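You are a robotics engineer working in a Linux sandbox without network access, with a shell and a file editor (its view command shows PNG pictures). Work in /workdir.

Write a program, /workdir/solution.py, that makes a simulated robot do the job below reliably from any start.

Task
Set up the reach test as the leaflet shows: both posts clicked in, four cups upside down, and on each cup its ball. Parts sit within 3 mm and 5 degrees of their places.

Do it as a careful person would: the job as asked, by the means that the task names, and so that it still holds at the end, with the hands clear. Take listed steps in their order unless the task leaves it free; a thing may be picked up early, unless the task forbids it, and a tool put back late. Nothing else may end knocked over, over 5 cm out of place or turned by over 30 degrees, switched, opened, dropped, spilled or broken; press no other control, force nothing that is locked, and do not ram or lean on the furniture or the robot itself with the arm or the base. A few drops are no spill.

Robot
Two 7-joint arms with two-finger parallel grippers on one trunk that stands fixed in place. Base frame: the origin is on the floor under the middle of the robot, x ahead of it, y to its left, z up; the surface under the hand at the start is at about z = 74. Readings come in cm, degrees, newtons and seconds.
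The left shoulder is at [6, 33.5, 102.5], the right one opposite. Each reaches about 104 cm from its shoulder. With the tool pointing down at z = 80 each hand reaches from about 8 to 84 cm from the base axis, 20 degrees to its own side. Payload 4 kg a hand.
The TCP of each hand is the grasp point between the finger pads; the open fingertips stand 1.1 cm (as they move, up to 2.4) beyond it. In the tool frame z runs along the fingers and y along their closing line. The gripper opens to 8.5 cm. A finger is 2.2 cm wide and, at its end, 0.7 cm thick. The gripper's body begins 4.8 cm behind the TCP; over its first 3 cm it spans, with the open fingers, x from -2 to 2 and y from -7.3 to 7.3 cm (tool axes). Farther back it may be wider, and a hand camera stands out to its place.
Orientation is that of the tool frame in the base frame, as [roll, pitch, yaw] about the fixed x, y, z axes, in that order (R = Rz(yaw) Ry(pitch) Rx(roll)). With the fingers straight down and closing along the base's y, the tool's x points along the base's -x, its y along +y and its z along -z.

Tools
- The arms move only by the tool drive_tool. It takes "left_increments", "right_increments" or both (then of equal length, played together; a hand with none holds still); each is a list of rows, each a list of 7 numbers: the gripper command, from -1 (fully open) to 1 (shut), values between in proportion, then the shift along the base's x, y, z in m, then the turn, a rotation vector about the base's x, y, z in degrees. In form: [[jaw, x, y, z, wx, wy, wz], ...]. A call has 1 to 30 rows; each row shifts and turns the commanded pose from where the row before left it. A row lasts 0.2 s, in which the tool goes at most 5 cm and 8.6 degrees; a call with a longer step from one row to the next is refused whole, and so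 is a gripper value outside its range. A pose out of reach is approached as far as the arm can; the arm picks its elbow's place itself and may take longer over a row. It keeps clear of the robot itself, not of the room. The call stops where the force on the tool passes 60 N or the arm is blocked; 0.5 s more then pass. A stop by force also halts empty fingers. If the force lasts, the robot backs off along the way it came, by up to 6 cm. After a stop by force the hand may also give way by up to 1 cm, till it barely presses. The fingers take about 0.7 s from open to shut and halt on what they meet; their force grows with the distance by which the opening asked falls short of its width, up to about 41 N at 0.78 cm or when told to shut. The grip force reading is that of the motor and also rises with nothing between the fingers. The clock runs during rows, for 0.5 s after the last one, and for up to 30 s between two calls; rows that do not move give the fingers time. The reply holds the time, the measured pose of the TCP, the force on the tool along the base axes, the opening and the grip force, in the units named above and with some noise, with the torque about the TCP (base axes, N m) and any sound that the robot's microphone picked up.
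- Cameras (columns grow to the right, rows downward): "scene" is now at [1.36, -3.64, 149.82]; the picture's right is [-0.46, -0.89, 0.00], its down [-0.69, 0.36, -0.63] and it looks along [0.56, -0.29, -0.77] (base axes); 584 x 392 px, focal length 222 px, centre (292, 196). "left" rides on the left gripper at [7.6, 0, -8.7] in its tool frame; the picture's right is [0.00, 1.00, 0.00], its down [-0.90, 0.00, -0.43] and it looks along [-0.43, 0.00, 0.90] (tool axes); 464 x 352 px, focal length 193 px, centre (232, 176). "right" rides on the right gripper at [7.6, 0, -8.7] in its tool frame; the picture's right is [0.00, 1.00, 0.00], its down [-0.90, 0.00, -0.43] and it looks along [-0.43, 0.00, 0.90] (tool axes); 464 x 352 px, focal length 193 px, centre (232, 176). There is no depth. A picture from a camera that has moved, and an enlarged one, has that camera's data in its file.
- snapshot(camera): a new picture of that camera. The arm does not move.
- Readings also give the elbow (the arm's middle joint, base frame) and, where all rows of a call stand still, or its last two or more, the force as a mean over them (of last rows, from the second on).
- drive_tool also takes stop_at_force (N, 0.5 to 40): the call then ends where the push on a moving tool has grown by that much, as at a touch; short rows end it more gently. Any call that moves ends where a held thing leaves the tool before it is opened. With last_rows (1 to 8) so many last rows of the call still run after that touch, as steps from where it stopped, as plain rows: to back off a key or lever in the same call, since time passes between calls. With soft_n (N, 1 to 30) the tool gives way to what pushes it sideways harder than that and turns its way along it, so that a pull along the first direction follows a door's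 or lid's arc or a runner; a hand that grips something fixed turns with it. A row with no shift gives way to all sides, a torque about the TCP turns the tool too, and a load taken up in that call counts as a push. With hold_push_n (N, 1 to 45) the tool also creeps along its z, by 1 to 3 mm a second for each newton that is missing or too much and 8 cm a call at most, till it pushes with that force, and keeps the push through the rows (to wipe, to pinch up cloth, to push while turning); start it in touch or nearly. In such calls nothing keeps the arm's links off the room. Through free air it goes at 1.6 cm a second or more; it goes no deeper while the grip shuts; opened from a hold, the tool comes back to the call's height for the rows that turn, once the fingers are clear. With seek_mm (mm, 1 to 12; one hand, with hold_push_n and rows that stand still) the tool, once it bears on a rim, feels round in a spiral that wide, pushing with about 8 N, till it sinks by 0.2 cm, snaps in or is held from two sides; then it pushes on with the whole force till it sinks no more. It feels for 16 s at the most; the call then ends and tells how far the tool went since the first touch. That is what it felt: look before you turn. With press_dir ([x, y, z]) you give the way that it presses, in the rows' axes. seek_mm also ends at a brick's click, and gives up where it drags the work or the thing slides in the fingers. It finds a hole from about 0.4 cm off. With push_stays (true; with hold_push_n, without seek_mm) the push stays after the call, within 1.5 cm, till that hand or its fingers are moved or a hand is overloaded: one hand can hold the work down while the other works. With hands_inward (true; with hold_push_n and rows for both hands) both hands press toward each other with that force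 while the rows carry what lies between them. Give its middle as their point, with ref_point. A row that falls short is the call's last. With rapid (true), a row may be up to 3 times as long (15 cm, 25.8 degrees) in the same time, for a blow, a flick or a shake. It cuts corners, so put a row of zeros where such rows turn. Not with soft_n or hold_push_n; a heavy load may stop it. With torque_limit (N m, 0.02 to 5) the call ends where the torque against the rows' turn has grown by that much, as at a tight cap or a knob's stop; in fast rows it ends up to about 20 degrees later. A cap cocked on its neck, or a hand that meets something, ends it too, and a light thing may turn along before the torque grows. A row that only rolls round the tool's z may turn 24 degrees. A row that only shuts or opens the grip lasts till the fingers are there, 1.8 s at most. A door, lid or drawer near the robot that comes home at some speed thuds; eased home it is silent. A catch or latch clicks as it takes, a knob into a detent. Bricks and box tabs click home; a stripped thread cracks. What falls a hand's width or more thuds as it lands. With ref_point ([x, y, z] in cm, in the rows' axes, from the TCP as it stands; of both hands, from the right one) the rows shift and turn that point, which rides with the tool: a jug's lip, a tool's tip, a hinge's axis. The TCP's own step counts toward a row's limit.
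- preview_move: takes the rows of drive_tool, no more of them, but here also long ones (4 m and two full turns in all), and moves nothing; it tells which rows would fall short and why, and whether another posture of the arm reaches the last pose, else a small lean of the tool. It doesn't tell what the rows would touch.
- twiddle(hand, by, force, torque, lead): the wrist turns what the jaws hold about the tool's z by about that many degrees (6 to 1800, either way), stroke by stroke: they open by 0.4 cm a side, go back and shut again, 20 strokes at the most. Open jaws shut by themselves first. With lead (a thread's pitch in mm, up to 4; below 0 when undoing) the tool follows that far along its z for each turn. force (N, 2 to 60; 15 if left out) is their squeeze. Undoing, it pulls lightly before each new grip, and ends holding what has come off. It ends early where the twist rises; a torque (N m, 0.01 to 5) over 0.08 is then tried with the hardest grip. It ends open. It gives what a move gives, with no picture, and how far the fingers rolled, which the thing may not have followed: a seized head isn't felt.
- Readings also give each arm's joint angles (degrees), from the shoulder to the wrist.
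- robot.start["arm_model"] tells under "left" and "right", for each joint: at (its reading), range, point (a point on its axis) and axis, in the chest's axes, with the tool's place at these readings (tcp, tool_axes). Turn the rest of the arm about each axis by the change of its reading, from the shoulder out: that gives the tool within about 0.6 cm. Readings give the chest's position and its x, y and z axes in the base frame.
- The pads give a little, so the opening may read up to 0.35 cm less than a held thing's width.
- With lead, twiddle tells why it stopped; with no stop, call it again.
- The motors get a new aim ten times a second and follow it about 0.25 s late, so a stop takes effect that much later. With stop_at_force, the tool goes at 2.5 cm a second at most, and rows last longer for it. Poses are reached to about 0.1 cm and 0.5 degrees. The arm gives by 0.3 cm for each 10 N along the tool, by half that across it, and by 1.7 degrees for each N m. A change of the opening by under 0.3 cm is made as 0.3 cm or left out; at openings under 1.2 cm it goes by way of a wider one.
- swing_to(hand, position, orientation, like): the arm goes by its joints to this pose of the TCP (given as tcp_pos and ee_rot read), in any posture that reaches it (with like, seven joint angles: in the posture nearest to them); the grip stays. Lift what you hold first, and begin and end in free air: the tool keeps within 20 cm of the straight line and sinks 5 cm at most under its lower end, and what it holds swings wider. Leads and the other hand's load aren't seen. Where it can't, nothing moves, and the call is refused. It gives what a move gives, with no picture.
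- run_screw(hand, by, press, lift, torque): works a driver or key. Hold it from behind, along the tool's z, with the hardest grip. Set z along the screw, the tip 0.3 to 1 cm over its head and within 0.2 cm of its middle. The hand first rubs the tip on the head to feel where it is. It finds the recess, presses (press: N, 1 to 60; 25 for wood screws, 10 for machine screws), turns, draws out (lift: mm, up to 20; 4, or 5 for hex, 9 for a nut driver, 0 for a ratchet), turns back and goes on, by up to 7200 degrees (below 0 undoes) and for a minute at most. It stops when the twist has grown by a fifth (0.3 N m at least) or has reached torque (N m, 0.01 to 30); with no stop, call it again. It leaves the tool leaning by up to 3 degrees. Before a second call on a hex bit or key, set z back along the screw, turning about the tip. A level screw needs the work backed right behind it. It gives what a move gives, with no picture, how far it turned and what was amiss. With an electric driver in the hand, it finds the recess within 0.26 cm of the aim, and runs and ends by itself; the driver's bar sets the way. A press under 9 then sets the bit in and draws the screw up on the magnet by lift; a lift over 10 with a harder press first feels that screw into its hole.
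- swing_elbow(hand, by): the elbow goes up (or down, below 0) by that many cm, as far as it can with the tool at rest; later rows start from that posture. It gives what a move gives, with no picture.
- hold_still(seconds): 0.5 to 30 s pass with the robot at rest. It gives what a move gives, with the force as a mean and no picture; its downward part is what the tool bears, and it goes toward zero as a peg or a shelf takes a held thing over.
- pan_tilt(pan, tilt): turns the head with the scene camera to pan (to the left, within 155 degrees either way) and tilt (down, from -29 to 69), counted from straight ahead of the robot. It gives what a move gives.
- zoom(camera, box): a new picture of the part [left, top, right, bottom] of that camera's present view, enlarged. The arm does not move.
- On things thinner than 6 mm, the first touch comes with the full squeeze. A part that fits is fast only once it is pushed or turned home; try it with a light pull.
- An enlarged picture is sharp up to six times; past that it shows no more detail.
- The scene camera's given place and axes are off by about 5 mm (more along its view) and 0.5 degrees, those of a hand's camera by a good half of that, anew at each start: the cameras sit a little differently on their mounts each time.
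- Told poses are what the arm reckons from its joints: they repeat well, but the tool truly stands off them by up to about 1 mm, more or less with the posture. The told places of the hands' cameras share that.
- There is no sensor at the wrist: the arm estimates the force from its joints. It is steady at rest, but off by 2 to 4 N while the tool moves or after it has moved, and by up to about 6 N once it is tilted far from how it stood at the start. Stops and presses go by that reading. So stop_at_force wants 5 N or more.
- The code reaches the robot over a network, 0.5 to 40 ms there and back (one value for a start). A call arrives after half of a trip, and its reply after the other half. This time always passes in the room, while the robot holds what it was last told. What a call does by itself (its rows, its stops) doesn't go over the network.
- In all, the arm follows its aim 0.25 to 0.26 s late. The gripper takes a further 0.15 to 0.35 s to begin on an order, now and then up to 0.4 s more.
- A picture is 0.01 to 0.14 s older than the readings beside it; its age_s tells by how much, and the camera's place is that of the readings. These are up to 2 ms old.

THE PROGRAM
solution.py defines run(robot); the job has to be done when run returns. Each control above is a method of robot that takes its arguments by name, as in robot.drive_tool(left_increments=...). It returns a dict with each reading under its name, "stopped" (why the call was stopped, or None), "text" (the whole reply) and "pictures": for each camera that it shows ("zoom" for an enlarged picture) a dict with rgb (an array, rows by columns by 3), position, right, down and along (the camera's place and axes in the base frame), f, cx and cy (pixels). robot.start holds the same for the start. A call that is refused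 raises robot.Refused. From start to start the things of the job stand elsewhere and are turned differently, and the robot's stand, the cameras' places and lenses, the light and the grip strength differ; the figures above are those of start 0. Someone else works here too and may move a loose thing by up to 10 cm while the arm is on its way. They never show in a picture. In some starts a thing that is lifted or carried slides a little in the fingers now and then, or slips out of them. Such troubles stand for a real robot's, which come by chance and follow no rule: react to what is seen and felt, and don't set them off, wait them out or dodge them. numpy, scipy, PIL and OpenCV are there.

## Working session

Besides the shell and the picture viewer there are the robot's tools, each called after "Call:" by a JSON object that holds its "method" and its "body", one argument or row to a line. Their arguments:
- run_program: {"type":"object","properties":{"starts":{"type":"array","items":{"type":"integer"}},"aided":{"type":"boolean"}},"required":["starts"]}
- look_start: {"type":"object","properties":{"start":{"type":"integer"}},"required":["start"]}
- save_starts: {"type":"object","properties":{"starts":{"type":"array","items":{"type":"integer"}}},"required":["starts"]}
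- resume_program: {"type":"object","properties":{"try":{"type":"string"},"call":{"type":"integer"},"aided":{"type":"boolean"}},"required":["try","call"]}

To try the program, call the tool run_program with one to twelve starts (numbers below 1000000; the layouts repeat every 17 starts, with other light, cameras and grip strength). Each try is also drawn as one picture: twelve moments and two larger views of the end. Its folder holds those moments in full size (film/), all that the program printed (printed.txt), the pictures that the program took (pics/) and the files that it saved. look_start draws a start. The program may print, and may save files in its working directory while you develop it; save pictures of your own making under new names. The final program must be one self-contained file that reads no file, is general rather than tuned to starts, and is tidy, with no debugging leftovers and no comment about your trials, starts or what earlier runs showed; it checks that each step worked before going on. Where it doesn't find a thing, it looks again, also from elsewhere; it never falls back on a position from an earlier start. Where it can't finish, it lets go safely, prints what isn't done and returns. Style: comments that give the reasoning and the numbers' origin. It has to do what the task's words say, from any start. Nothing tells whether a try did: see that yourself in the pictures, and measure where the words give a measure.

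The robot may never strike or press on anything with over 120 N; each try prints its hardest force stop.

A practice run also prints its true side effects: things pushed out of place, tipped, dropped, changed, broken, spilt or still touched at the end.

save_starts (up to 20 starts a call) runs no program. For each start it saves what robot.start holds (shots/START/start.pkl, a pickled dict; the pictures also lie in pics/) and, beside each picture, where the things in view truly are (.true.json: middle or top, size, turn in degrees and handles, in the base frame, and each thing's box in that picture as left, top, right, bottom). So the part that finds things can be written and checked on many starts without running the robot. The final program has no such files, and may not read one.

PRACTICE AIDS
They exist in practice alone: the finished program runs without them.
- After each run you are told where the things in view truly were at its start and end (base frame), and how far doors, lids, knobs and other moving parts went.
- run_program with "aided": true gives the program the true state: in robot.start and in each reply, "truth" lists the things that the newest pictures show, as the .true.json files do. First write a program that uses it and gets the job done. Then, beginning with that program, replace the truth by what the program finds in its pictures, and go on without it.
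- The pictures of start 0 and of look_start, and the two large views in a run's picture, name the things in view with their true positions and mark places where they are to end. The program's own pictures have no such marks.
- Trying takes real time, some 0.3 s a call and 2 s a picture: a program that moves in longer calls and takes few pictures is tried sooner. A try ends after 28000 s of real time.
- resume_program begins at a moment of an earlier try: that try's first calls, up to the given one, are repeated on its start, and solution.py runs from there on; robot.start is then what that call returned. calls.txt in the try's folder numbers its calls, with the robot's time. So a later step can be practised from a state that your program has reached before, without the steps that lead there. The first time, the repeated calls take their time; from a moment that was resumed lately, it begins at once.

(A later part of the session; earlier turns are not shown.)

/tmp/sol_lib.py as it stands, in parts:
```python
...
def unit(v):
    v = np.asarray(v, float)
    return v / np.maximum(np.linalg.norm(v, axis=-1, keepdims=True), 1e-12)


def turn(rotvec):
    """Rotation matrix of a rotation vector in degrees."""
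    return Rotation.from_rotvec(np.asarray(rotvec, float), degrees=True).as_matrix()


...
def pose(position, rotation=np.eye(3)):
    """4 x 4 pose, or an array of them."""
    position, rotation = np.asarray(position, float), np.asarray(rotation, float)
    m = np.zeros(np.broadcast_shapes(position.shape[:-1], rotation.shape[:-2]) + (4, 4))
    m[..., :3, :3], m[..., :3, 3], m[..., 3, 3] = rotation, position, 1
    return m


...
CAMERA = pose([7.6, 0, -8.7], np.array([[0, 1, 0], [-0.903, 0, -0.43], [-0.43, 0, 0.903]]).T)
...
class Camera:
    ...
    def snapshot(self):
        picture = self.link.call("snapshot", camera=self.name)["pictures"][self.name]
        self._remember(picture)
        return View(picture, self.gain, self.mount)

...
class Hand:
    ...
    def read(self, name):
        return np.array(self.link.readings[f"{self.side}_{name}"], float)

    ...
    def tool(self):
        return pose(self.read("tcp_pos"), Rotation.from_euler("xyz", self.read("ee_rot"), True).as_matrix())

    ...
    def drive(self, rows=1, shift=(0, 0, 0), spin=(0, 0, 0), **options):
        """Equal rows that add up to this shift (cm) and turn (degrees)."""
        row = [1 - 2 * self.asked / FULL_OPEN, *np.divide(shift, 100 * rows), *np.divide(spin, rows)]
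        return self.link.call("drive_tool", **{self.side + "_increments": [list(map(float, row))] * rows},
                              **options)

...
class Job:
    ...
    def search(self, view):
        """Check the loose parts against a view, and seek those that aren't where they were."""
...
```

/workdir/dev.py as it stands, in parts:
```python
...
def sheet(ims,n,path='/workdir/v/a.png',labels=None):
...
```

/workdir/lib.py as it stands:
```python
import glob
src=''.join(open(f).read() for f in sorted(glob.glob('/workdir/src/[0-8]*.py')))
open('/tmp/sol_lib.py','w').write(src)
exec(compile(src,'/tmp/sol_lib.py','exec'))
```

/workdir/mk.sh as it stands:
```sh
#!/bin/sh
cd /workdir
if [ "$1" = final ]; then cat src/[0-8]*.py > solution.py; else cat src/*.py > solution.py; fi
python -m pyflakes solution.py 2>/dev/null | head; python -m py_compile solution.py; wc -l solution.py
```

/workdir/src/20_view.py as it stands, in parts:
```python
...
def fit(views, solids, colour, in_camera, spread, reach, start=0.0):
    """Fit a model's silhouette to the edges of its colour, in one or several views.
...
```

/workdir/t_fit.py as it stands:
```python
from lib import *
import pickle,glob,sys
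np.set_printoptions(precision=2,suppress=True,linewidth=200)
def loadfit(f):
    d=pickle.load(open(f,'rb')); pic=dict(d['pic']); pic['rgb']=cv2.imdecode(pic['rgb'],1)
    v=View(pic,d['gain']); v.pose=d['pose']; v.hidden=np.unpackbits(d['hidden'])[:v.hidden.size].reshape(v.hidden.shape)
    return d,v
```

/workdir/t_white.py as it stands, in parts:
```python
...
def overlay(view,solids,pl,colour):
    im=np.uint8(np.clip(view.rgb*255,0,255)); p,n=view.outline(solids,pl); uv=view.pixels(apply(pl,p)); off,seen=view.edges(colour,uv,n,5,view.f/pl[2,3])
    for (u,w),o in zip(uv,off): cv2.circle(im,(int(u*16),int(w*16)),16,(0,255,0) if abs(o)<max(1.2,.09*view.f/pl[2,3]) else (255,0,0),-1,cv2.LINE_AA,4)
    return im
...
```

View /workdir/v/a.png

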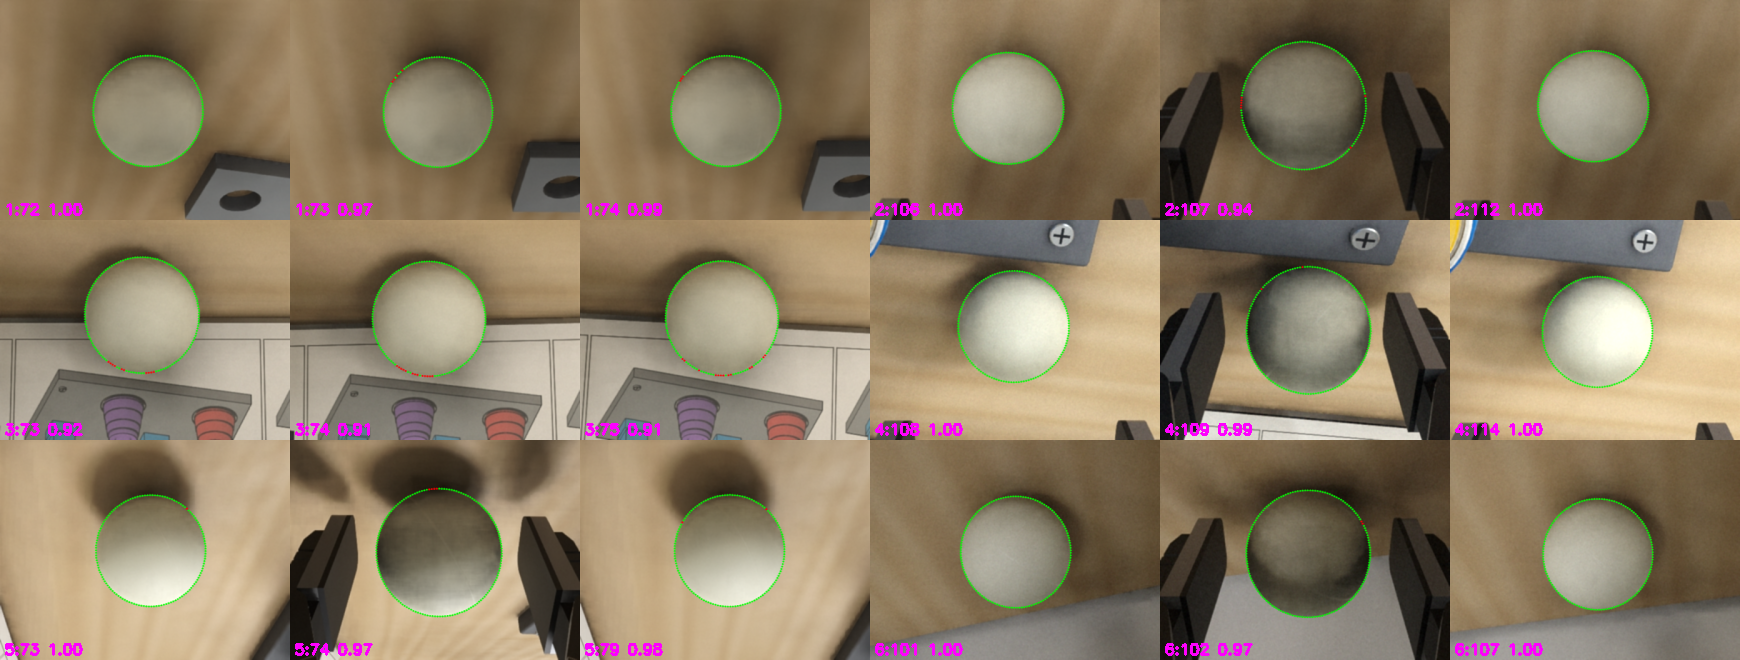

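```bash
cd /workdir; for r in runs/023_start*; do echo == $r; grep -v '^\s*$' $r/printed.txt | grep -v -E '^\[' | uniq -c | cut -c1-200; grep -E "stopped: [^N]|heard|missing" $r/printed.txt | cut -c1-170; done; cat t_survey.py | head -40
```

```text
== runs/023_start1
      3 White ball: it isn't seen in one place twice.
      1 White ball: it is no longer where it was.
      1 White ball: it isn't seen in one place twice.
      1 White ball: it isn't between the fingers.
      2 White ball: it isn't seen in one place twice.
      1 Not done: white ball, yellow ball
[85 171s]     drive_tool left z 83.35 F [-8.7, 6.8, 27.8] stopped: None ['heard: snap']
[86 172s]     drive_tool left z 83.33 F [-0.3, 1.4, 2.4] stopped: stopped in row 2 (left hand): the force on the tool changed by as much as was asked; the commanded pose 
[87 174s]     drive_tool left z 83.34 F [-1.1, 2.0, 1.3] stopped: stopped in row 9 (left hand): the force on the tool changed by as much as was asked; the commanded pose 
[114 233s]     drive_tool right z 80.45 F [-12.7, -4.3, 29.3] stopped: None ['heard: snap']
[115 234s]     drive_tool right z 80.45 F [-0.4, -1.1, 1.4] stopped: stopped in row 2 (right hand): the force on the tool changed by as much as was asked; the commanded p
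[116 236s]     drive_tool right z 80.45 F [-2.1, -1.1, -2.0] stopped: stopped in row 5 (right hand): the force on the tool changed by as much as was asked; the commanded 
== runs/023_start2
      1 Yellow cup: it isn't seen in the hand.
      1 Black cup: it isn't seen in the hand.
      1 Purple cup: it doesn't settle on its seat.
      8 White ball: it isn't between the fingers.
      1 Not done: white ball, yellow ball
[52 100s]     drive_tool left z 83.36 F [-7.0, 10.1, 27.5] stopped: None ['heard: snap']
[53 101s]     drive_tool left z 83.35 F [-2.9, 5.7, 1.8] stopped: stopped in row 2 (left hand): the force on the tool changed by as much as was asked; the commanded pose 
[54 103s]     drive_tool left z 83.35 F [-2.0, 6.6, -1.6] stopped: stopped in row 7 (left hand): the force on the tool changed by as much as was asked; the commanded pose
[80 153s]     drive_tool left z 80.26 F [-13.9, 13.1, 28.7] stopped: None ['heard: snap']
[81 154s]     drive_tool left z 80.27 F [-1.8, 2.4, -0.5] stopped: stopped in row 2 (left hand): the force on the tool changed by as much as was asked; the commanded pose
[82 155s]     drive_tool left z 80.28 F [0.0, 3.0, -4.6] stopped: stopped in row 5 (left hand): the force on the tool changed by as much as was asked; the commanded pose 
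[251 461s]     drive_tool left z 80.81 F [0.5, 2.6, 1.3] stopped: stopped in row 4 (left hand): the force on the tool changed by as much as was asked; the commanded pose 
[258 466s]     drive_tool left z 80.05 F [-2.1, 1.7, 3.0] stopped: stopped in row 4 (left hand): the force on the tool changed by as much as was asked; the commanded pose
== runs/023_start3
      1 White ball: it is no longer where it was.
      7 White ball: it isn't seen in one place twice.
      1 Not done: white ball, yellow ball
[6 8s] survey missing ['white ball'] (3.0)
[28 52s] survey missing ['white ball'] (2.1)
[49 103s] survey missing ['white ball'] (1.0)
[70 143s]     drive_tool left z 83.5 F [-5.5, 5.7, 19.1] stopped: None ['heard: snap']
[71 144s]     drive_tool left z 83.51 F [-0.8, 2.5, 1.8] stopped: stopped in row 2 (left hand): the force on the tool changed by as much as was asked; the commanded pose 
[72 146s]     drive_tool left z 83.53 F [0.6, 1.6, 0.9] stopped: stopped in row 6 (left hand): the force on the tool changed by as much as was asked; the commanded pose n
[94 182s]     drive_tool right z 80.42 F [-5.4, -5.6, 19.8] stopped: None ['heard: snap']
[95 183s]     drive_tool right z 80.42 F [1.0, -2.9, -0.3] stopped: stopped in row 2 (right hand): the force on the tool changed by as much as was asked; the commanded po
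[96 185s]     drive_tool right z 80.42 F [0.2, -2.9, -2.1] stopped: stopped in row 5 (right hand): the force on the tool changed by as much as was asked; the commanded po
[152 282s] survey missing ['white ball'] (1.0)
[204 370s] survey missing ['white ball'] (1.1)
[297 488s] survey missing ['white ball'] (1.2)
[320 510s] survey missing ['white ball'] (1.1)
[367 562s] survey missing ['white ball'] (1.1)
== runs/023_start4
      1 Black cup: it doesn't settle on its seat.
      1 Pink ball: its seat isn't as it should be.
      2 White ball: it isn't between the fingers.
      1 White ball: it isn't seen in the hand.
      5 White ball: it isn't between the fingers.
      1 Not done: white ball, yellow ball
[41 81s]     drive_tool right z 77.78 F [1.3, 1.5, 2.6] stopped: stopped in row 4 (right hand): the force on the tool changed by as much as was asked; the commanded pose 
[71 144s]     drive_tool right z 83.63 F [-5.3, -1.7, 19.4] stopped: None ['heard: snap']
[72 144s]     drive_tool right z 83.64 F [1.0, 1.3, -1.0] stopped: stopped in row 2 (right hand): the force on the tool changed by as much as was asked; the commanded pos
[73 146s]     drive_tool right z 83.64 F [1.0, 1.4, -2.8] stopped: stopped in row 5 (right hand): the force on the tool changed by as much as was asked; the commanded pos
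[97 187s]     drive_tool left z 80.38 F [-8.7, 6.2, 18.9] stopped: None ['heard: snap']
[98 188s]     drive_tool left z 80.38 F [-2.0, 1.8, -1.1] stopped: stopped in row 2 (left hand): the force on the tool changed by as much as was asked; the commanded pose
[99 190s]     drive_tool left z 80.38 F [-1.1, 0.9, -2.6] stopped: stopped in row 5 (left hand): the force on the tool changed by as much as was asked; the commanded pose
== runs/023_start5
      8 White ball: it isn't between the fingers.
      1 Not done: white ball, yellow ball
[86 167s]     drive_tool left z 83.35 F [3.1, 3.5, 19.9] stopped: None ['heard: snap']
[87 168s]     drive_tool left z 83.36 F [5.0, 2.9, -0.5] stopped: stopped in row 2 (left hand): the force on the tool changed by as much as was asked; the commanded pose 
[88 169s]     drive_tool left z 83.37 F [5.2, -0.4, -0.3] stopped: stopped in row 6 (left hand): the force on the tool changed by as much as was asked; the commanded pose
[113 217s]     drive_tool left z 80.38 F [-5.1, 3.7, 19.1] stopped: None ['heard: snap']
[114 218s]     drive_tool left z 80.39 F [2.1, -1.3, 1.5] stopped: stopped in row 2 (left hand): the force on the tool changed by as much as was asked; the commanded pose
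[115 219s]     drive_tool left z 80.4 F [2.1, -0.1, -1.5] stopped: stopped in row 5 (left hand): the force on the tool changed by as much as was asked; the commanded pose
== runs/023_start6
      2 Black cup: it isn't seen in the hand.
      1 Pink ball: the right hand ended 1.4 cm short (stopped in row 3 (right hand): the held thing left the tool; the commanded pose is now the measured one).
      8 White ball: it isn't between the fingers.
      1 Not done: white ball, yellow ball
[69 141s]     drive_tool left z 83.48 F [-7.3, 4.8, 19.4] stopped: None ['heard: snap']
[70 142s]     drive_tool left z 83.51 F [-2.3, -1.4, -0.6] stopped: stopped in row 2 (left hand): the force on the tool changed by as much as was asked; the commanded pos
[71 144s]     drive_tool left z 83.53 F [-1.7, -1.0, -3.1] stopped: stopped in row 6 (left hand): the force on the tool changed by as much as was asked; the commanded pos
[101 207s]     drive_tool right z 80.39 F [-9.4, -3.1, 28.1] stopped: None ['heard: snap']
[102 208s]     drive_tool right z 80.39 F [-1.2, 1.6, 0.2] stopped: stopped in row 2 (right hand): the force on the tool changed by as much as was asked; the commanded po
[103 209s]     drive_tool right z 80.4 F [-0.1, 3.5, -2.0] stopped: stopped in row 5 (right hand): the force on the tool changed by as much as was asked; the commanded po
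[323 586s]     drive_tool right z 81.74 F [1.3, 3.6, -1.6] stopped: stopped in row 3 (right hand): the held thing left the tool; the commanded pose is now the measured on
import sys,time
from dev import *
from lib import *
def truth(i):
    out=[]
    for f in glob.glob(f'shots/{i}/pics/*.true.json'):
        d=json.load(open(f)); out+=[v for v in d.values() if isinstance(v,list)][0]
    return out
ims=[];maps=[]
for i in map(int,sys.argv[1:]):
    t0=time.time()
    wide=loadpic(f'runs/009_start{i}/pics/005_scene.png'); z=loadpic(f'runs/009_start{i}/pics/006_zoom.png')
    g=table_gain(wide,74)
    V,W=View(z,g),View(wide,g)
    room=Room([V,W],74); t1=time.time()
    plate=room.plate=find_plate(V,74); t2=time.time()
    V.hidden|=V.silhouette(PLATE_BLUE,plate,0.1)
    parts=leaflet_steps(); todo=list(parts); T=truth(i); s=''
    while todo:
        same=[p for p in todo if p.colour==todo[0].colour]
        res=[find_part(V,p,room) for p in same]
        k=int(np.argmax([r[0] for r in res])); p=same[k]; p.pose=res[k][1]; todo.remove(p)
        if p.pose is None: s+=f' {p.name}:NONE'; continue
        V.hidden|=V.silhouette(p.shape.solids,p.pose,0.1)
        c=apply(p.pose,p.shape.hull); loc=p.shape.hull; mid=apply(p.pose,[(loc.max(0)+loc.min(0))/2])[0]
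        e=min([np.linalg.norm(mid[:2]-t['centre'][:2]) for t in T if (p.name if p.shape.kind=='post' else p.shape.kind) in t['name']]+[99])
        s+=f' {p.name.split()[0][:3]}{p.name.split()[1][0]}:{res[k][0]:.2f}/{e:.1f}'+(f'/t{angle(p.pose[:3,2],UP):.0f}' if p.pose[2,2]<.99 else '')
    t3=time.time()
    im=np.uint8(np.clip(V.rgb*255,0,255)); im=cv2.resize(im,None,fx=1.15,fy=1.15)
    for v in (V,W):
        v.hidden|=v.silhouette([PLATE_SLAB]+PLATE_BLUE,plate,0.7)
        for p in parts:
            if p.pose is not None: v.hidden|=v.silhouette([p.shape.hull],p.pose,0.7)
    room.add_clutter([V,W]); t4=time.time()
    print(i,f'{t1-t0:.1f} {t2-t1:.1f} {t3-t2:.1f} {t4-t3:.1f}',np.round(plate[:2,3],1),[(np.round(n,2).tolist(),float(e.round(1))) for n,e in room.walls],'\n  ',s)
    m=ortho(wide,74,10,120,-80,70,4,0)[::-1,::-1].copy()
    for pr,c in zip(room.prisms,[(255,0,255),(0,255,0),(255,0,0)]):
        cs,_=cv2.findContours(np.uint8(pr.across<=0),cv2.RETR_LIST,cv2.CHAIN_APPROX_NONE); cv2.drawContours(m,cs,-1,c,1)
    for p in parts:
        if p.pose is not None:
```

```bash
cd /workdir; python t_survey.py 1 2 3 4 5 6 7 8 9 10 11 12 | grep -o 'whib:[^ ]*' | tr '\n' ' '; echo; show(){ grep -v '^\s*$' runs/023_start$1/printed.txt | grep -v -E "check_placed| way |search" | grep -B$3 -E "$2" | cut -c1-135; }; show 2 "cup: it isn't" 5; show 2 "cup: it doesn't" 26; echo; show 6 "cup: it isn't" 4
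```

```text
whib:0.91/0.8 whib:0.91/1.1 whib:0.70/1.7 whib:0.94/0.5 whib:0.93/0.4 whib:0.96/0.8 whib:0.95/1.3 whib:0.85/1.4 whib:0.94/0.8 whib:0.89/1.3 whib:0.94/2.6 whib:0.93/0.3 
[114 204s]   fit#25 measure_held yellow x=[-0.04  0.03  0.04  0.03  2.02 -0.15] sup=0.98 vis=0.76
[114 204s]   fit#26 seat_offset blue x=[-0.09  0.19 -0.02] sup=1.00 vis=0.43
[116 206s]     drive_tool left z 84.06 F [-3.6, 2.3, 2.7] stopped: None []
[117 206s]   fit#27 measure_held yellow x=[-0.1  -0.06  0.21 -0.31  4.24 -0.33] sup=0.67 vis=0.87
[117 206s]   fit#28 measure_held yellow x=[-0.1  -0.08  0.22  0.05  4.29  1.19] sup=0.63 vis=0.86
Yellow cup: it isn't seen in the hand.
--
[169 306s]   fit#40 measure_held black x=[ 0.02 -0.13  0.21 -0.   -1.39 -0.32] sup=0.81 vis=0.78
[169 306s]   fit#41 seat_offset blue x=[-0.1   0.13 -0.08] sup=1.00 vis=0.52
[171 308s]     drive_tool left z 87.43 F [-2.5, 2.6, 1.3] stopped: None []
[172 308s]   fit#42 measure_held black x=[-0.03 -0.02  0.07 -0.02  2.06  0.19] sup=0.60 vis=0.87
[172 308s]   fit#43 measure_held black x=[-0.52 -0.01  1.35  1.18  8.62 -0.86] sup=0.52 vis=0.99
Black cup: it isn't seen in the hand.
[210 384s] best_picking red cup at [36.85 -1.   77.16] tilt 0 seated=True cost 3.2 left [37.41 -0.67 78.29] roll -150 lean 30 sw 0 (0.4
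[214 396s]   fit#54 approach red x=[ 0.09  0.34 -0.08 -0.43  1.   -0.21] sup=0.93 vis=1.00
[217 400s]   fit#55 pick red x=[ 0.04 -0.01  0.02  0.29 -0.34 -1.14] sup=0.92 vis=1.00
[218 401s] grip 3.50 -> 3.77 F 12.5 (0.0)
[222 405s]   fit#56 measure_held red x=[-0.09 -0.16  0.03  0.35  3.54 -0.44] sup=0.87 vis=0.75
[222 405s]   fit#57 seat_offset blue x=[-0.04  0.21 -0.05] sup=1.00 vis=0.73
[224 408s]     drive_tool left z 79.46 F [-0.6, 3.0, 0.4] stopped: None []
[225 408s]   fit#58 measure_held red x=[-0.   -0.03  0.03 -0.53 -1.42 -0.26] sup=0.92 vis=0.81
[231 421s] best_picking purple cup at [59.45  4.71 77.17] tilt 0 seated=True cost 3.8 left [59.49  5.36 78.29] roll -94 lean 30 sw 0 (0
[235 435s]   fit#62 approach purple x=[-0.01  0.15 -0.1  -0.26  0.25 -1.19] sup=0.96 vis=1.00
[238 438s]   fit#63 pick purple x=[ 0.    0.03  0.02 -0.45 -0.03  0.69] sup=0.87 vis=1.00
[239 440s] grip 3.50 -> 3.77 F 14.6 (0.0)
[247 457s]   fit#64 measure_held purple x=[ 0.37 -0.03  0.41  1.58  4.44 -0.75] sup=0.86 vis=0.78
[247 457s]   fit#65 seat_offset blue x=[-0.09  0.07 -0.02] sup=1.00 vis=0.60
[249 458s]   fit#66 measure_held purple x=[-0.05 -0.02 -0.06 -0.47  1.18  1.21] sup=0.91 vis=0.78
[249 458s]   fit#67 seat_offset blue x=[-0.05  0.04 -0.04] sup=1.00 vis=0.74
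[251 461s]     drive_tool left z 80.81 F [0.5, 2.6, 1.3] stopped: stopped in row 4 (left hand): the force on the tool changed by as muc
[252 461s]   fit#68 measure_held purple x=[-0.   -0.01  0.1   0.12  4.55 -0.08] sup=0.81 vis=0.89
[254 462s]   fit#69 measure_held purple x=[ 0.03  0.01 -0.06 -0.4  -0.97 -0.98] sup=0.86 vis=0.78
[254 462s]   fit#70 seat_offset blue x=[-0.05  0.05 -0.04] sup=0.96 vis=1.00
[256 463s]   fit#71 measure_held purple x=[ 0.03  0.03  0.05 -0.53 -0.54  0.31] sup=0.86 vis=0.78
[256 463s]   fit#72 seat_offset blue x=[-0.06  0.07 -0.08] sup=1.00 vis=0.79
[258 466s]     drive_tool left z 80.05 F [-2.1, 1.7, 3.0] stopped: stopped in row 4 (left hand): the force on the tool changed by as mu
[259 466s]   fit#73 measure_held purple x=[-0.05 -0.02  0.07 -0.76  6.01 -0.7 ] sup=0.93 vis=0.88
[261 467s]   fit#74 measure_held purple x=[ 0.03 -0.   -0.06 -0.72 -0.69  0.54] sup=0.87 vis=0.79
[261 467s]   fit#75 seat_offset blue x=[-0.05  0.05 -0.06] sup=0.98 vis=0.82
Purple cup: it doesn't settle on its seat.

[159 297s]   fit#37 seat_offset blue x=[ 0.12 -0.02 -0.  ] sup=1.00 vis=0.40
[161 300s]     drive_tool left z 87.46 F [-0.2, 0.8, -0.4] stopped: None []
[162 300s]   fit#38 measure_held black x=[-0.09  0.03  0.19  0.44  2.06  0.99] sup=0.70 vis=0.87
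[162 300s]   fit#39 measure_held black x=[-0.09  0.03  0.21  0.5   1.41  0.94] sup=0.69 vis=0.87
Black cup: it isn't seen in the hand.
--
[190 356s]   fit#45 seat_offset blue x=[ 0.12 -0.03 -0.01] sup=1.00 vis=0.38
[194 360s]     drive_tool left z 87.6 F [-0.5, -1.5, -0.6] stopped: None []
[195 360s]   fit#46 measure_held black x=[-0.05  0.01  0.22  0.22  3.09  0.18] sup=0.62 vis=0.87
[195 360s]   fit#47 measure_held black x=[-0.06  0.    0.26 -1.43  2.07 -3.75] sup=0.61 vis=0.88
Black cup: it isn't seen in the hand.
```

```bash
cd /workdir; cat > pk.py <<'E'
import sys,glob
from dev import *
# usage: pk.py ncols scale run:n,n,n ...
ims=[];labs=[]
for a in sys.argv[3:]:
    r,ns=a.split(':')
    for n in ns.split(','):
        f=glob.glob(f'runs/{r}/f{int(n):03d}_*.jpg')[0]; im=np.array(Image.open(f).convert('RGB')); s=float(sys.argv[2])*464/im.shape[1]
        ims.append(cv2.resize(im,None,fx=s,fy=s,interpolation=cv2.INTER_AREA)); labs.append(r.split('start')[-1]+':'+os.path.basename(f)[1:-4])
sheet(ims,int(sys.argv[1]),labels=labs)
E
python pk.py 4 0.95 023_start2:25,27,40,42,64,66,68,73 023_start6:36,38,46; grep -v '^\s*$' runs/023_start4/printed.txt | grep -v -E "check_placed| way |search" | grep -B14 -E "cup: it doesn't" | cut -c1-135;  grep -v '^\s*$' runs/023_start4/printed.txt | grep -v -E "check_placed| way |search" | grep -B4 -E "its seat isn't" | cut -c1-135
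```

```text
[156 284s]     drive_tool right z 87.41 F [0.1, 1.4, -0.4] stopped: None []
[157 284s]   fit#33 measure_held black x=[-0.11 -0.02  0.22 -0.15  1.68 -0.95] sup=0.79 vis=0.81
[159 285s]   fit#34 measure_held black x=[ 0.1   0.03 -0.17 -0.34 -2.09  0.43] sup=0.78 vis=0.77
[159 285s]   fit#35 seat_offset blue x=[ 0.02 -0.03 -0.02] sup=1.00 vis=0.52
[161 287s]     drive_tool right z 87.44 F [0.5, 1.7, -0.6] stopped: None []
[162 287s]   fit#36 measure_held black x=[-0.09 -0.02  0.17 -0.3   1.82 -0.88] sup=0.75 vis=0.84
[164 288s]   fit#37 measure_held black x=[ 0.09  0.   -0.2  -0.31 -1.36  0.34] sup=0.80 vis=0.76
[164 288s]   fit#38 seat_offset blue x=[ 0.01 -0.02 -0.01] sup=1.00 vis=0.50
[166 291s]     drive_tool right z 87.37 F [-0.2, 0.7, -0.2] stopped: None []
[167 291s]   fit#39 measure_held black x=[-0.09  0.02  0.19  0.01  1.24 -0.79] sup=0.72 vis=0.87
[169 292s]   fit#40 measure_held black x=[ 0.1  -0.04 -0.18 -0.15 -1.53  0.14] sup=0.84 vis=0.76
[169 292s]   fit#41 seat_offset blue x=[-0.   -0.03 -0.02] sup=1.00 vis=0.52
[171 294s]     drive_tool right z 87.43 F [1.3, 0.2, -0.4] stopped: None []
[172 294s]   fit#42 measure_held black x=[-0.1   0.02  0.19 -0.06  1.86 -0.31] sup=0.70 vis=0.87
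Black cup: it doesn't settle on its seat.
[308 488s]   fit#92 pick pink x=[-0.03 -0.03 -0.05  0.08  0.04  1.16] sup=0.90 vis=1.00
[309 489s] grip 3.35 -> 3.55 F 5.1 (0.0)
[315 499s]   fit#93 measure_held pink x=[-0.02 -0.25  0.13  0.47  0.55 -0.07] sup=0.97 vis=0.53
[315 499s]   fit#94 seat_offset black x=[ 0.08 -0.   -0.03] sup=0.47 vis=0.72
Pink ball: its seat isn't as it should be.
```

View /workdir/v/a.png

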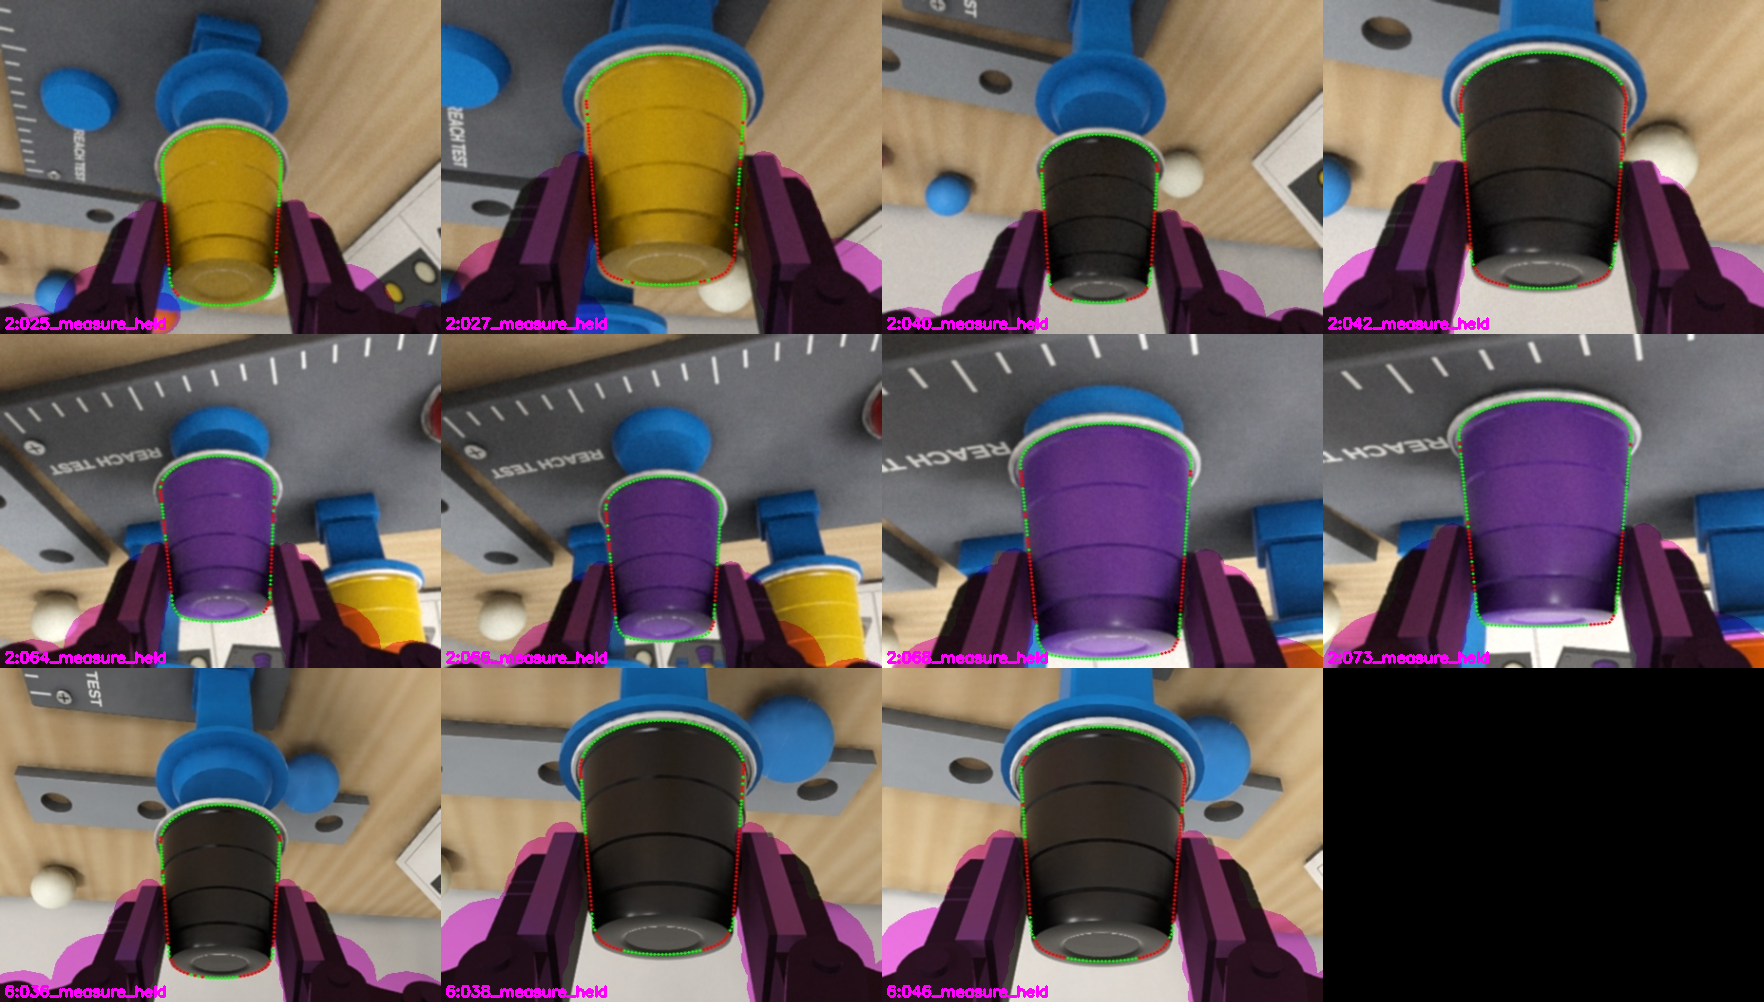

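```bash
cd /workdir; cat > t_held.py <<'E'
from t_white import *
import lib
def cases(pat,kind):
    for run in sorted(glob.glob('runs/'+pat)):
        prev=None
        for l in open(run+'/printed.txt'):
            if 'best_picking' in l: name=l.split('best_picking')[1].split(' at ')[0].strip()
            m=re.search(r'fit#(\d+) (\w+)',l)
            if not m: continue
            if m[2]=='measure_held' and prev=='pick' and kind in name: yield run,int(m[1]),name
            prev=m[2]
def go(d,v,colour,k,solids=None,reach=.4):
    F=d['first']; # camera<-tool @ diag @ before
    U,S,Vt=np.linalg.svd(F[:3,:3]); k0=S[2]; y=U[:,2]; y=y*np.sign(y[0]); Rr=U@Vt
    T=pose(np.linalg.inv(CAMERA)[:3,3],CAMERA[:3,:3].T)  # approx tool in camera
    B=pose(F[:3,3],Rr); 
    def cam(x):
        kk=k0 if k=='k0' else (1+x[6] if k=='free' else k)
        P=pose(B[:3,3]+T[:3,:3]@x[:3], T[:3,:3]@turn(x[3:6])@T[:3,:3].T@B[:3,:3])
        P[:3,:3]=(np.eye(3)+(kk-1)*np.outer(y,y))@P[:3,:3]; return P
    x,s,vis=fit([v],solids or d['solids'],colour,lambda x,view:cam(x),np.array([1,.25,1,10,15,10,.15])*reach,reach)
    return x,s,vis,k0,cam(x)
if __name__=='__main__':
  C=[(r,n,name,*loadfit(f'{r}/f{n:03d}.pkl')) for r,n,name in cases(sys.argv[1],sys.argv[2])]
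  for col in ('own','white'):
    for k in (1,'k0','free'):
        X=np.array([np.r_[(r:=go(d,v,d['colour'] if col=='own' else col,k))[0],r[1],r[3]] for _,_,_,d,v in C])
        print(col,k,len(X),'median',np.round(np.median(X,0),3),'mad',np.round(1.5*np.median(abs(X-np.median(X,0)),0),2))
E
sed -i 's/precision=2/precision=3/' t_fit.py; python t_held.py '023*' cup;  python t_held.py '023*' ball
```

```text
own 1 30 median [-0.011  0.013  0.12   0.111 -2.191 -0.1    0.     0.88   0.964] mad [0.07 0.12 0.08 0.69 2.23 0.6  0.   0.12 0.  ]
own k0 30 median [-0.001  0.013  0.038 -0.04   1.015 -0.222  0.     0.892  0.964] mad [0.05 0.1  0.08 0.45 2.51 0.51 0.   0.07 0.  ]
own free 30 median [-0.007  0.013  0.053  0.044  0.67   0.005 -0.027  0.896  0.964] mad [0.05 0.11 0.09 0.33 2.05 0.57 0.02 0.08 0.  ]
white 1 30 median [-0.079  0.017  0.157  0.593 -0.89   0.149  0.     0.959  0.964] mad [0.07 0.11 0.14 0.7  1.65 0.56 0.   0.06 0.  ]
white k0 30 median [-0.048  0.01   0.072 -0.079  1.724 -0.381  0.     0.953  0.964] mad [0.08 0.11 0.08 0.58 1.24 0.37 0.   0.03 0.  ]
white free 30 median [-0.042  0.011  0.098 -0.159  1.663 -0.012 -0.032  0.961  0.964] mad [0.06 0.12 0.09 0.44 1.53 0.6  0.01 0.04 0.  ]
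own 1 14 median [-0.183 -0.018  0.256  0.089  0.102 -0.082  0.     0.894  0.9  ] mad [0.07 0.09 0.05 0.7  0.61 0.5  0.   0.04 0.  ]
own k0 14 median [-0.02  -0.006  0.064  0.065  0.467 -0.001  0.     0.971  0.9  ] mad [0.06 0.09 0.04 0.14 0.93 0.21 0.   0.04 0.  ]
own free 14 median [-0.047 -0.004  0.089 -0.021  0.335  0.07  -0.094  0.993  0.9  ] mad [0.07 0.09 0.03 0.3  0.43 0.28 0.01 0.01 0.  ]
white 1 14 median [-0.178 -0.037  0.278 -0.04  -0.094  0.139  0.     0.91   0.9  ] mad [0.09 0.1  0.06 0.56 1.18 0.43 0.   0.04 0.  ]
white k0 14 median [-0.043 -0.005  0.101  0.165  0.091 -0.025  0.     1.     0.9  ] mad [0.06 0.09 0.04 0.33 0.51 0.2  0.   0.   0.  ]
white free 14 median [-0.065 -0.004  0.118  0.266  0.312  0.015 -0.096  1.     0.9  ] mad [0.08 0.09 0.05 0.17 0.34 0.33 0.   0.   0.  ]
```

```bash
cd /workdir; cat > t_seq.py <<'E'
from t_held import *
ims=[];labs=[]
for a in sys.argv[1:]:
  r,ns=a.split(':')
  for n in map(int,ns.split(',')):
    d,v=loadfit(f'runs/{r}/f{n:03d}.pkl'); out=[]
    for col in (d['colour'],'white'):
        x,s,vis,k0,P=go(d,v,col,'k0',reach=.6); W=v.pose@P
        ax=unit(W[:3,2]); out.append(f'{col[:3]} rim {W[:3,3]-3.2*ax} tilt {np.degrees(ax[:2]).round(1)} s {s:.2f}')
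    print(r[-1],n,' | '.join(out)); ims.append(overlay(v,d['solids'],P,'white')); labs.append(f'{n}')
sheet(ims,4,labels=labs)
E
sed -i 's/precision=3/precision=2/' t_fit.py; python t_seq.py 023_start2:64,66,68,69,71,73,74,25,27,40,42 023_start4:33,34,36,37; grep calibrate runs/023_start2/printed.txt | tail -1
```

```text
2 64 pur rim [ 52.44 -13.67  77.58] tilt [4.2 0.3] s 0.82 | whi rim [ 51.81 -13.46  77.77] tilt [ 6.2 -2.2] s 0.93
2 66 pur rim [ 52.71 -13.65  78.26] tilt [ 0.6 -1.5] s 0.90 | whi rim [ 52.26 -13.69  78.31] tilt [0.7 0.8] s 0.81
2 68 pur rim [ 52.62 -13.58  76.01] tilt [ 4.5 -1. ] s 0.83 | whi rim [ 52.17 -13.51  76.06] tilt [ 4.7 -0.6] s 1.00
2 69 pur rim [ 52.59 -13.55  79.1 ] tilt [ 3.6 -0.4] s 0.86 | whi rim [ 52.66 -13.58  79.09] tilt [ 3.2 -0.2] s 0.80
2 71 pur rim [ 52.78 -13.69  78.09] tilt [-0.7 -0.3] s 0.89 | whi rim [ 52.91 -13.72  78.07] tilt [-1.6 -0.2] s 0.87
2 73 pur rim [ 52.52 -13.54  75.24] tilt [ 5.9 -1.1] s 0.94 | whi rim [ 52.57 -13.55  75.23] tilt [ 6. -1.] s 0.94
2 74 pur rim [ 52.5  -13.52  78.28] tilt [ 5.  -1.9] s 0.87 | whi rim [ 52.23 -13.44  78.02] tilt [ 9.6 -3. ] s 0.81
2 25 yel rim [59.25 -8.22 82.52] tilt [ 0.7 -1.9] s 0.96 | whi rim [59.34 -8.3  82.49] tilt [-0.3 -1.9] s 0.82
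2 27 yel rim [59.34 -8.27 79.41] tilt [ 0.6 -4.4] s 0.64 | whi rim [59.08 -7.44 79.74] tilt [ 2.3 -8.6] s 0.89
2 40 bla rim [ 59.36 -19.05  85.8 ] tilt [-0.4  1.2] s 0.81 | whi rim [ 59.33 -19.    85.79] tilt [ 0.8 -0.9] s 1.00
2 42 bla rim [ 59.25 -18.68  82.81] tilt [ 0.6 -2. ] s 0.63 | whi rim [ 59.25 -18.59  82.92] tilt [ 0.  -1.7] s 0.84
4 33 bla rim [ 59.52 -18.94  82.9 ] tilt [ 0.7 -1.3] s 0.80 | whi rim [ 59.49 -18.81  83.06] tilt [ 0.  -0.9] s 1.00
4 34 bla rim [ 59.57 -18.83  85.99] tilt [-0.4  0.3] s 0.81 | whi rim [ 59.55 -18.78  86.01] tilt [ 0.2 -1. ] s 0.98
4 36 bla rim [ 59.5  -18.92  82.92] tilt [ 0.9 -1.9] s 0.76 | whi rim [ 59.48 -18.79  83.08] tilt [ 0.2 -1.4] s 1.00
4 37 bla rim [ 59.54 -18.81  86.05] tilt [-0.2 -0.6] s 0.79 | whi rim [ 59.52 -18.77  86.06] tilt [ 0.6 -1.9] s 0.98
[28 54s] calibrate plate [ 56.09 -11.08  75.17] (3.7)
```

View /workdir/v/a.png

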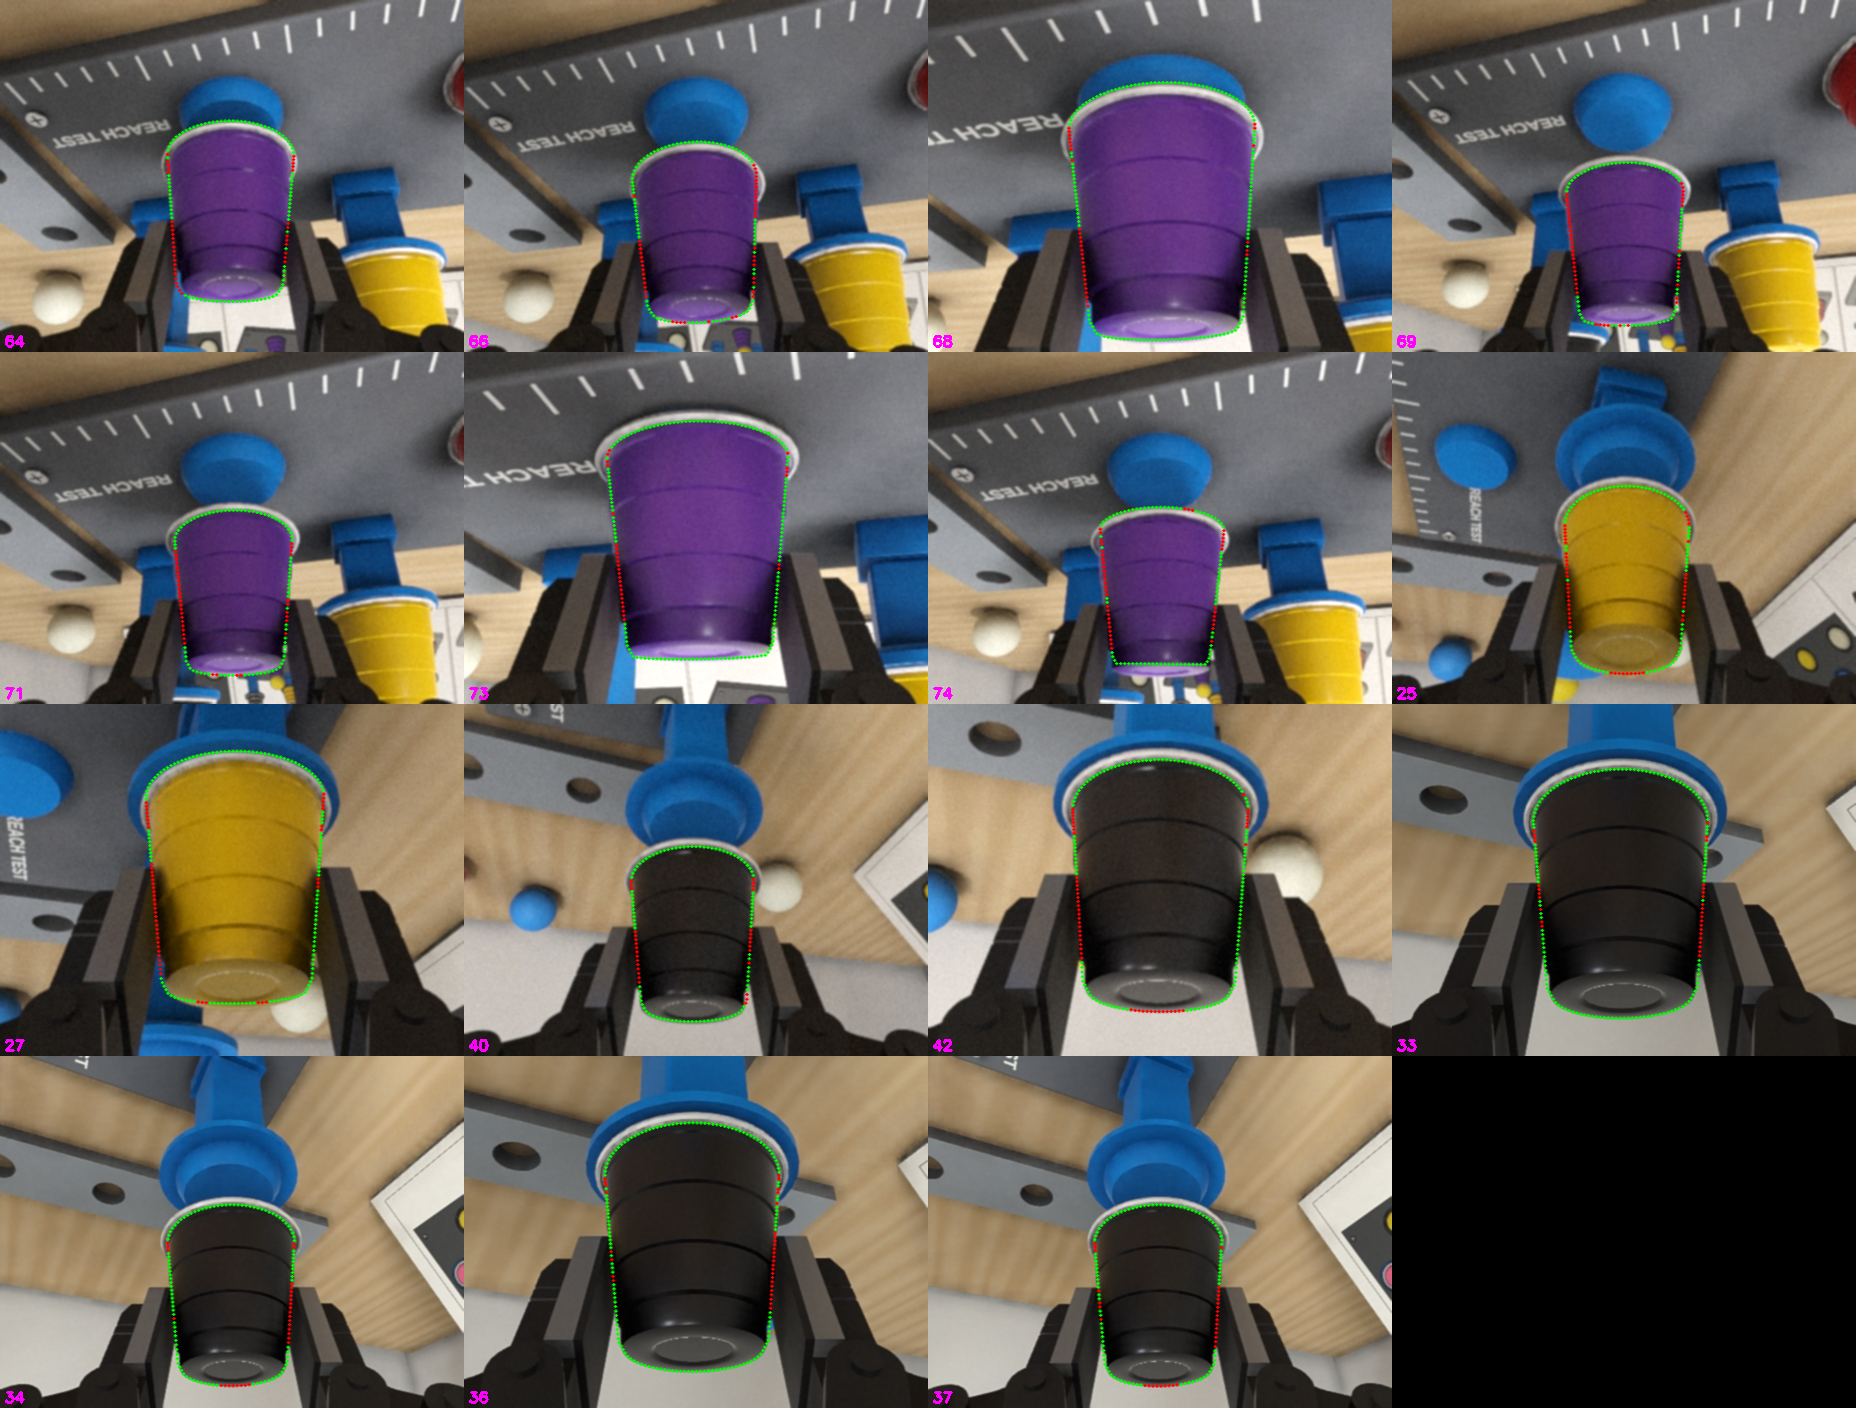

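```bash
cd /workdir; ls runs/023_start2/state* | tr '\n' ' '; ./mk.sh; cat > resume.txt <<'E'
023_start2/state231.pkl
h=job.hands[0]; R=job.link.robot
def tr(r):
    for t in r['truth']:
        if 'cup' in t['name'] and abs(t['centre'][1]+13.6)<2: print({k:v for k,v in t.items() if k!='box'})
tr(R.start); print(h.tool, h.opening, h.read('grip_force'))
h.asked=3.5
for k in range(7):
    r=h.drive(3,(0,0,-0.5)); r2=R.snapshot(camera='left'); print(h.tool[:3,3],h.read('force'),h.opening); tr(r2)
E
python - <<'E'
import sys; sys.path.insert(0,'/workdir'); import os; os.chdir('/workdir')
from t_held import *
for n in (64,66,68,69,71,73):
    d,v=loadfit(f'runs/023_start2/f{n:03d}.pkl')
    for k in ('k0','free',0.97):
        x,s,vis,k0,P=go(d,v,d['colour'],k,reach=.6); W=v.pose@P; ax=unit(W[:3,2])
        print(n,k,f'k0 {k0:.3f} {x[6]:.3f} mid {W[:3,3]-.95*ax} rim {W[:3,3]-3.2*ax} tilt {np.degrees(ax[:2]).round(1)} s {s:.2f}')
E
```

```text
runs/023_start2/state133.pkl runs/023_start2/state156.pkl runs/023_start2/state186.pkl runs/023_start2/state210.pkl runs/023_start2/state231.pkl runs/023_start2/state277.pkl runs/023_start2/state30.pkl runs/023_start2/state300.pkl runs/023_start2/state320.pkl runs/023_start2/state339.pkl runs/023_start2/state351.pkl runs/023_start2/state362.pkl runs/023_start2/state375.pkl runs/023_start2/state386.pkl runs/023_start2/state397.pkl runs/023_start2/state408.pkl runs/023_start2/state419.pkl runs/023_start2/state6.pkl runs/023_start2/state60.pkl runs/023_start2/state91.pkl 1492 solution.py
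64 k0 k0 0.936 0.000 mid [ 52.61 -13.65  79.82] rim [ 52.44 -13.67  77.58] tilt [4.2 0.3] s 0.82
64 free k0 0.936 0.005 mid [ 52.86 -13.7   79.66] rim [ 52.96 -13.79  77.41] tilt [-2.4  2.2] s 0.97
64 0.97 k0 0.936 0.000 mid [ 52.75 -13.67  79.73] rim [ 52.71 -13.71  77.48] tilt [0.9 1.1] s 0.97
66 k0 k0 0.936 0.000 mid [ 52.74 -13.71  80.5 ] rim [ 52.71 -13.65  78.26] tilt [ 0.6 -1.5] s 0.90
66 free k0 0.936 -0.003 mid [ 52.99 -13.79  80.36] rim [ 53.18 -13.82  78.12] tilt [-5.   0.9] s 0.95
66 0.97 k0 0.936 0.000 mid [ 52.85 -13.75  80.44] rim [ 52.91 -13.78  78.19] tilt [-1.4  0.7] s 0.93
68 k0 k0 0.936 0.000 mid [ 52.79 -13.62  78.26] rim [ 52.62 -13.58  76.01] tilt [ 4.5 -1. ] s 0.83
68 free k0 0.936 -0.015 mid [ 53.07 -13.69  78.12] rim [ 53.05 -13.71  75.87] tilt [0.4 0.6] s 0.97
68 0.97 k0 0.936 0.000 mid [ 52.99 -13.66  78.16] rim [ 52.92 -13.67  75.91] tilt [1.7 0.3] s 0.98
69 k0 k0 0.936 0.000 mid [ 52.73 -13.57  81.35] rim [ 52.59 -13.55  79.1 ] tilt [ 3.6 -0.4] s 0.86
69 free k0 0.936 -0.013 mid [ 52.99 -13.64  81.22] rim [ 53.02 -13.7   78.97] tilt [-0.8  1.4] s 0.91
69 0.97 k0 0.936 0.000 mid [ 52.91 -13.62  81.26] rim [ 52.88 -13.65  79.01] tilt [0.7 0.8] s 0.94
71 k0 k0 0.936 0.000 mid [ 52.76 -13.7   80.34] rim [ 52.78 -13.69  78.09] tilt [-0.7 -0.3] s 0.89
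71 free k0 0.936 -0.007 mid [ 53.03 -13.79  80.22] rim [ 53.23 -13.85  77.98] tilt [-5.2  1.6] s 0.94
71 0.97 k0 0.936 0.000 mid [ 52.9  -13.75  80.28] rim [ 53.01 -13.8   78.03] tilt [-2.8  1.2] s 0.97
73 k0 k0 0.936 0.000 mid [ 52.76 -13.58  77.48] rim [ 52.52 -13.54  75.24] tilt [ 5.9 -1.1] s 0.94
73 free k0 0.936 -0.028 mid [ 53.01 -13.64  77.38] rim [ 52.89 -13.65  75.13] tilt [3.  0.2] s 1.00
73 0.97 k0 0.936 0.000 mid [ 53.01 -13.64  77.38] rim [ 52.89 -13.64  75.13] tilt [3.1 0.1] s 1.00
```

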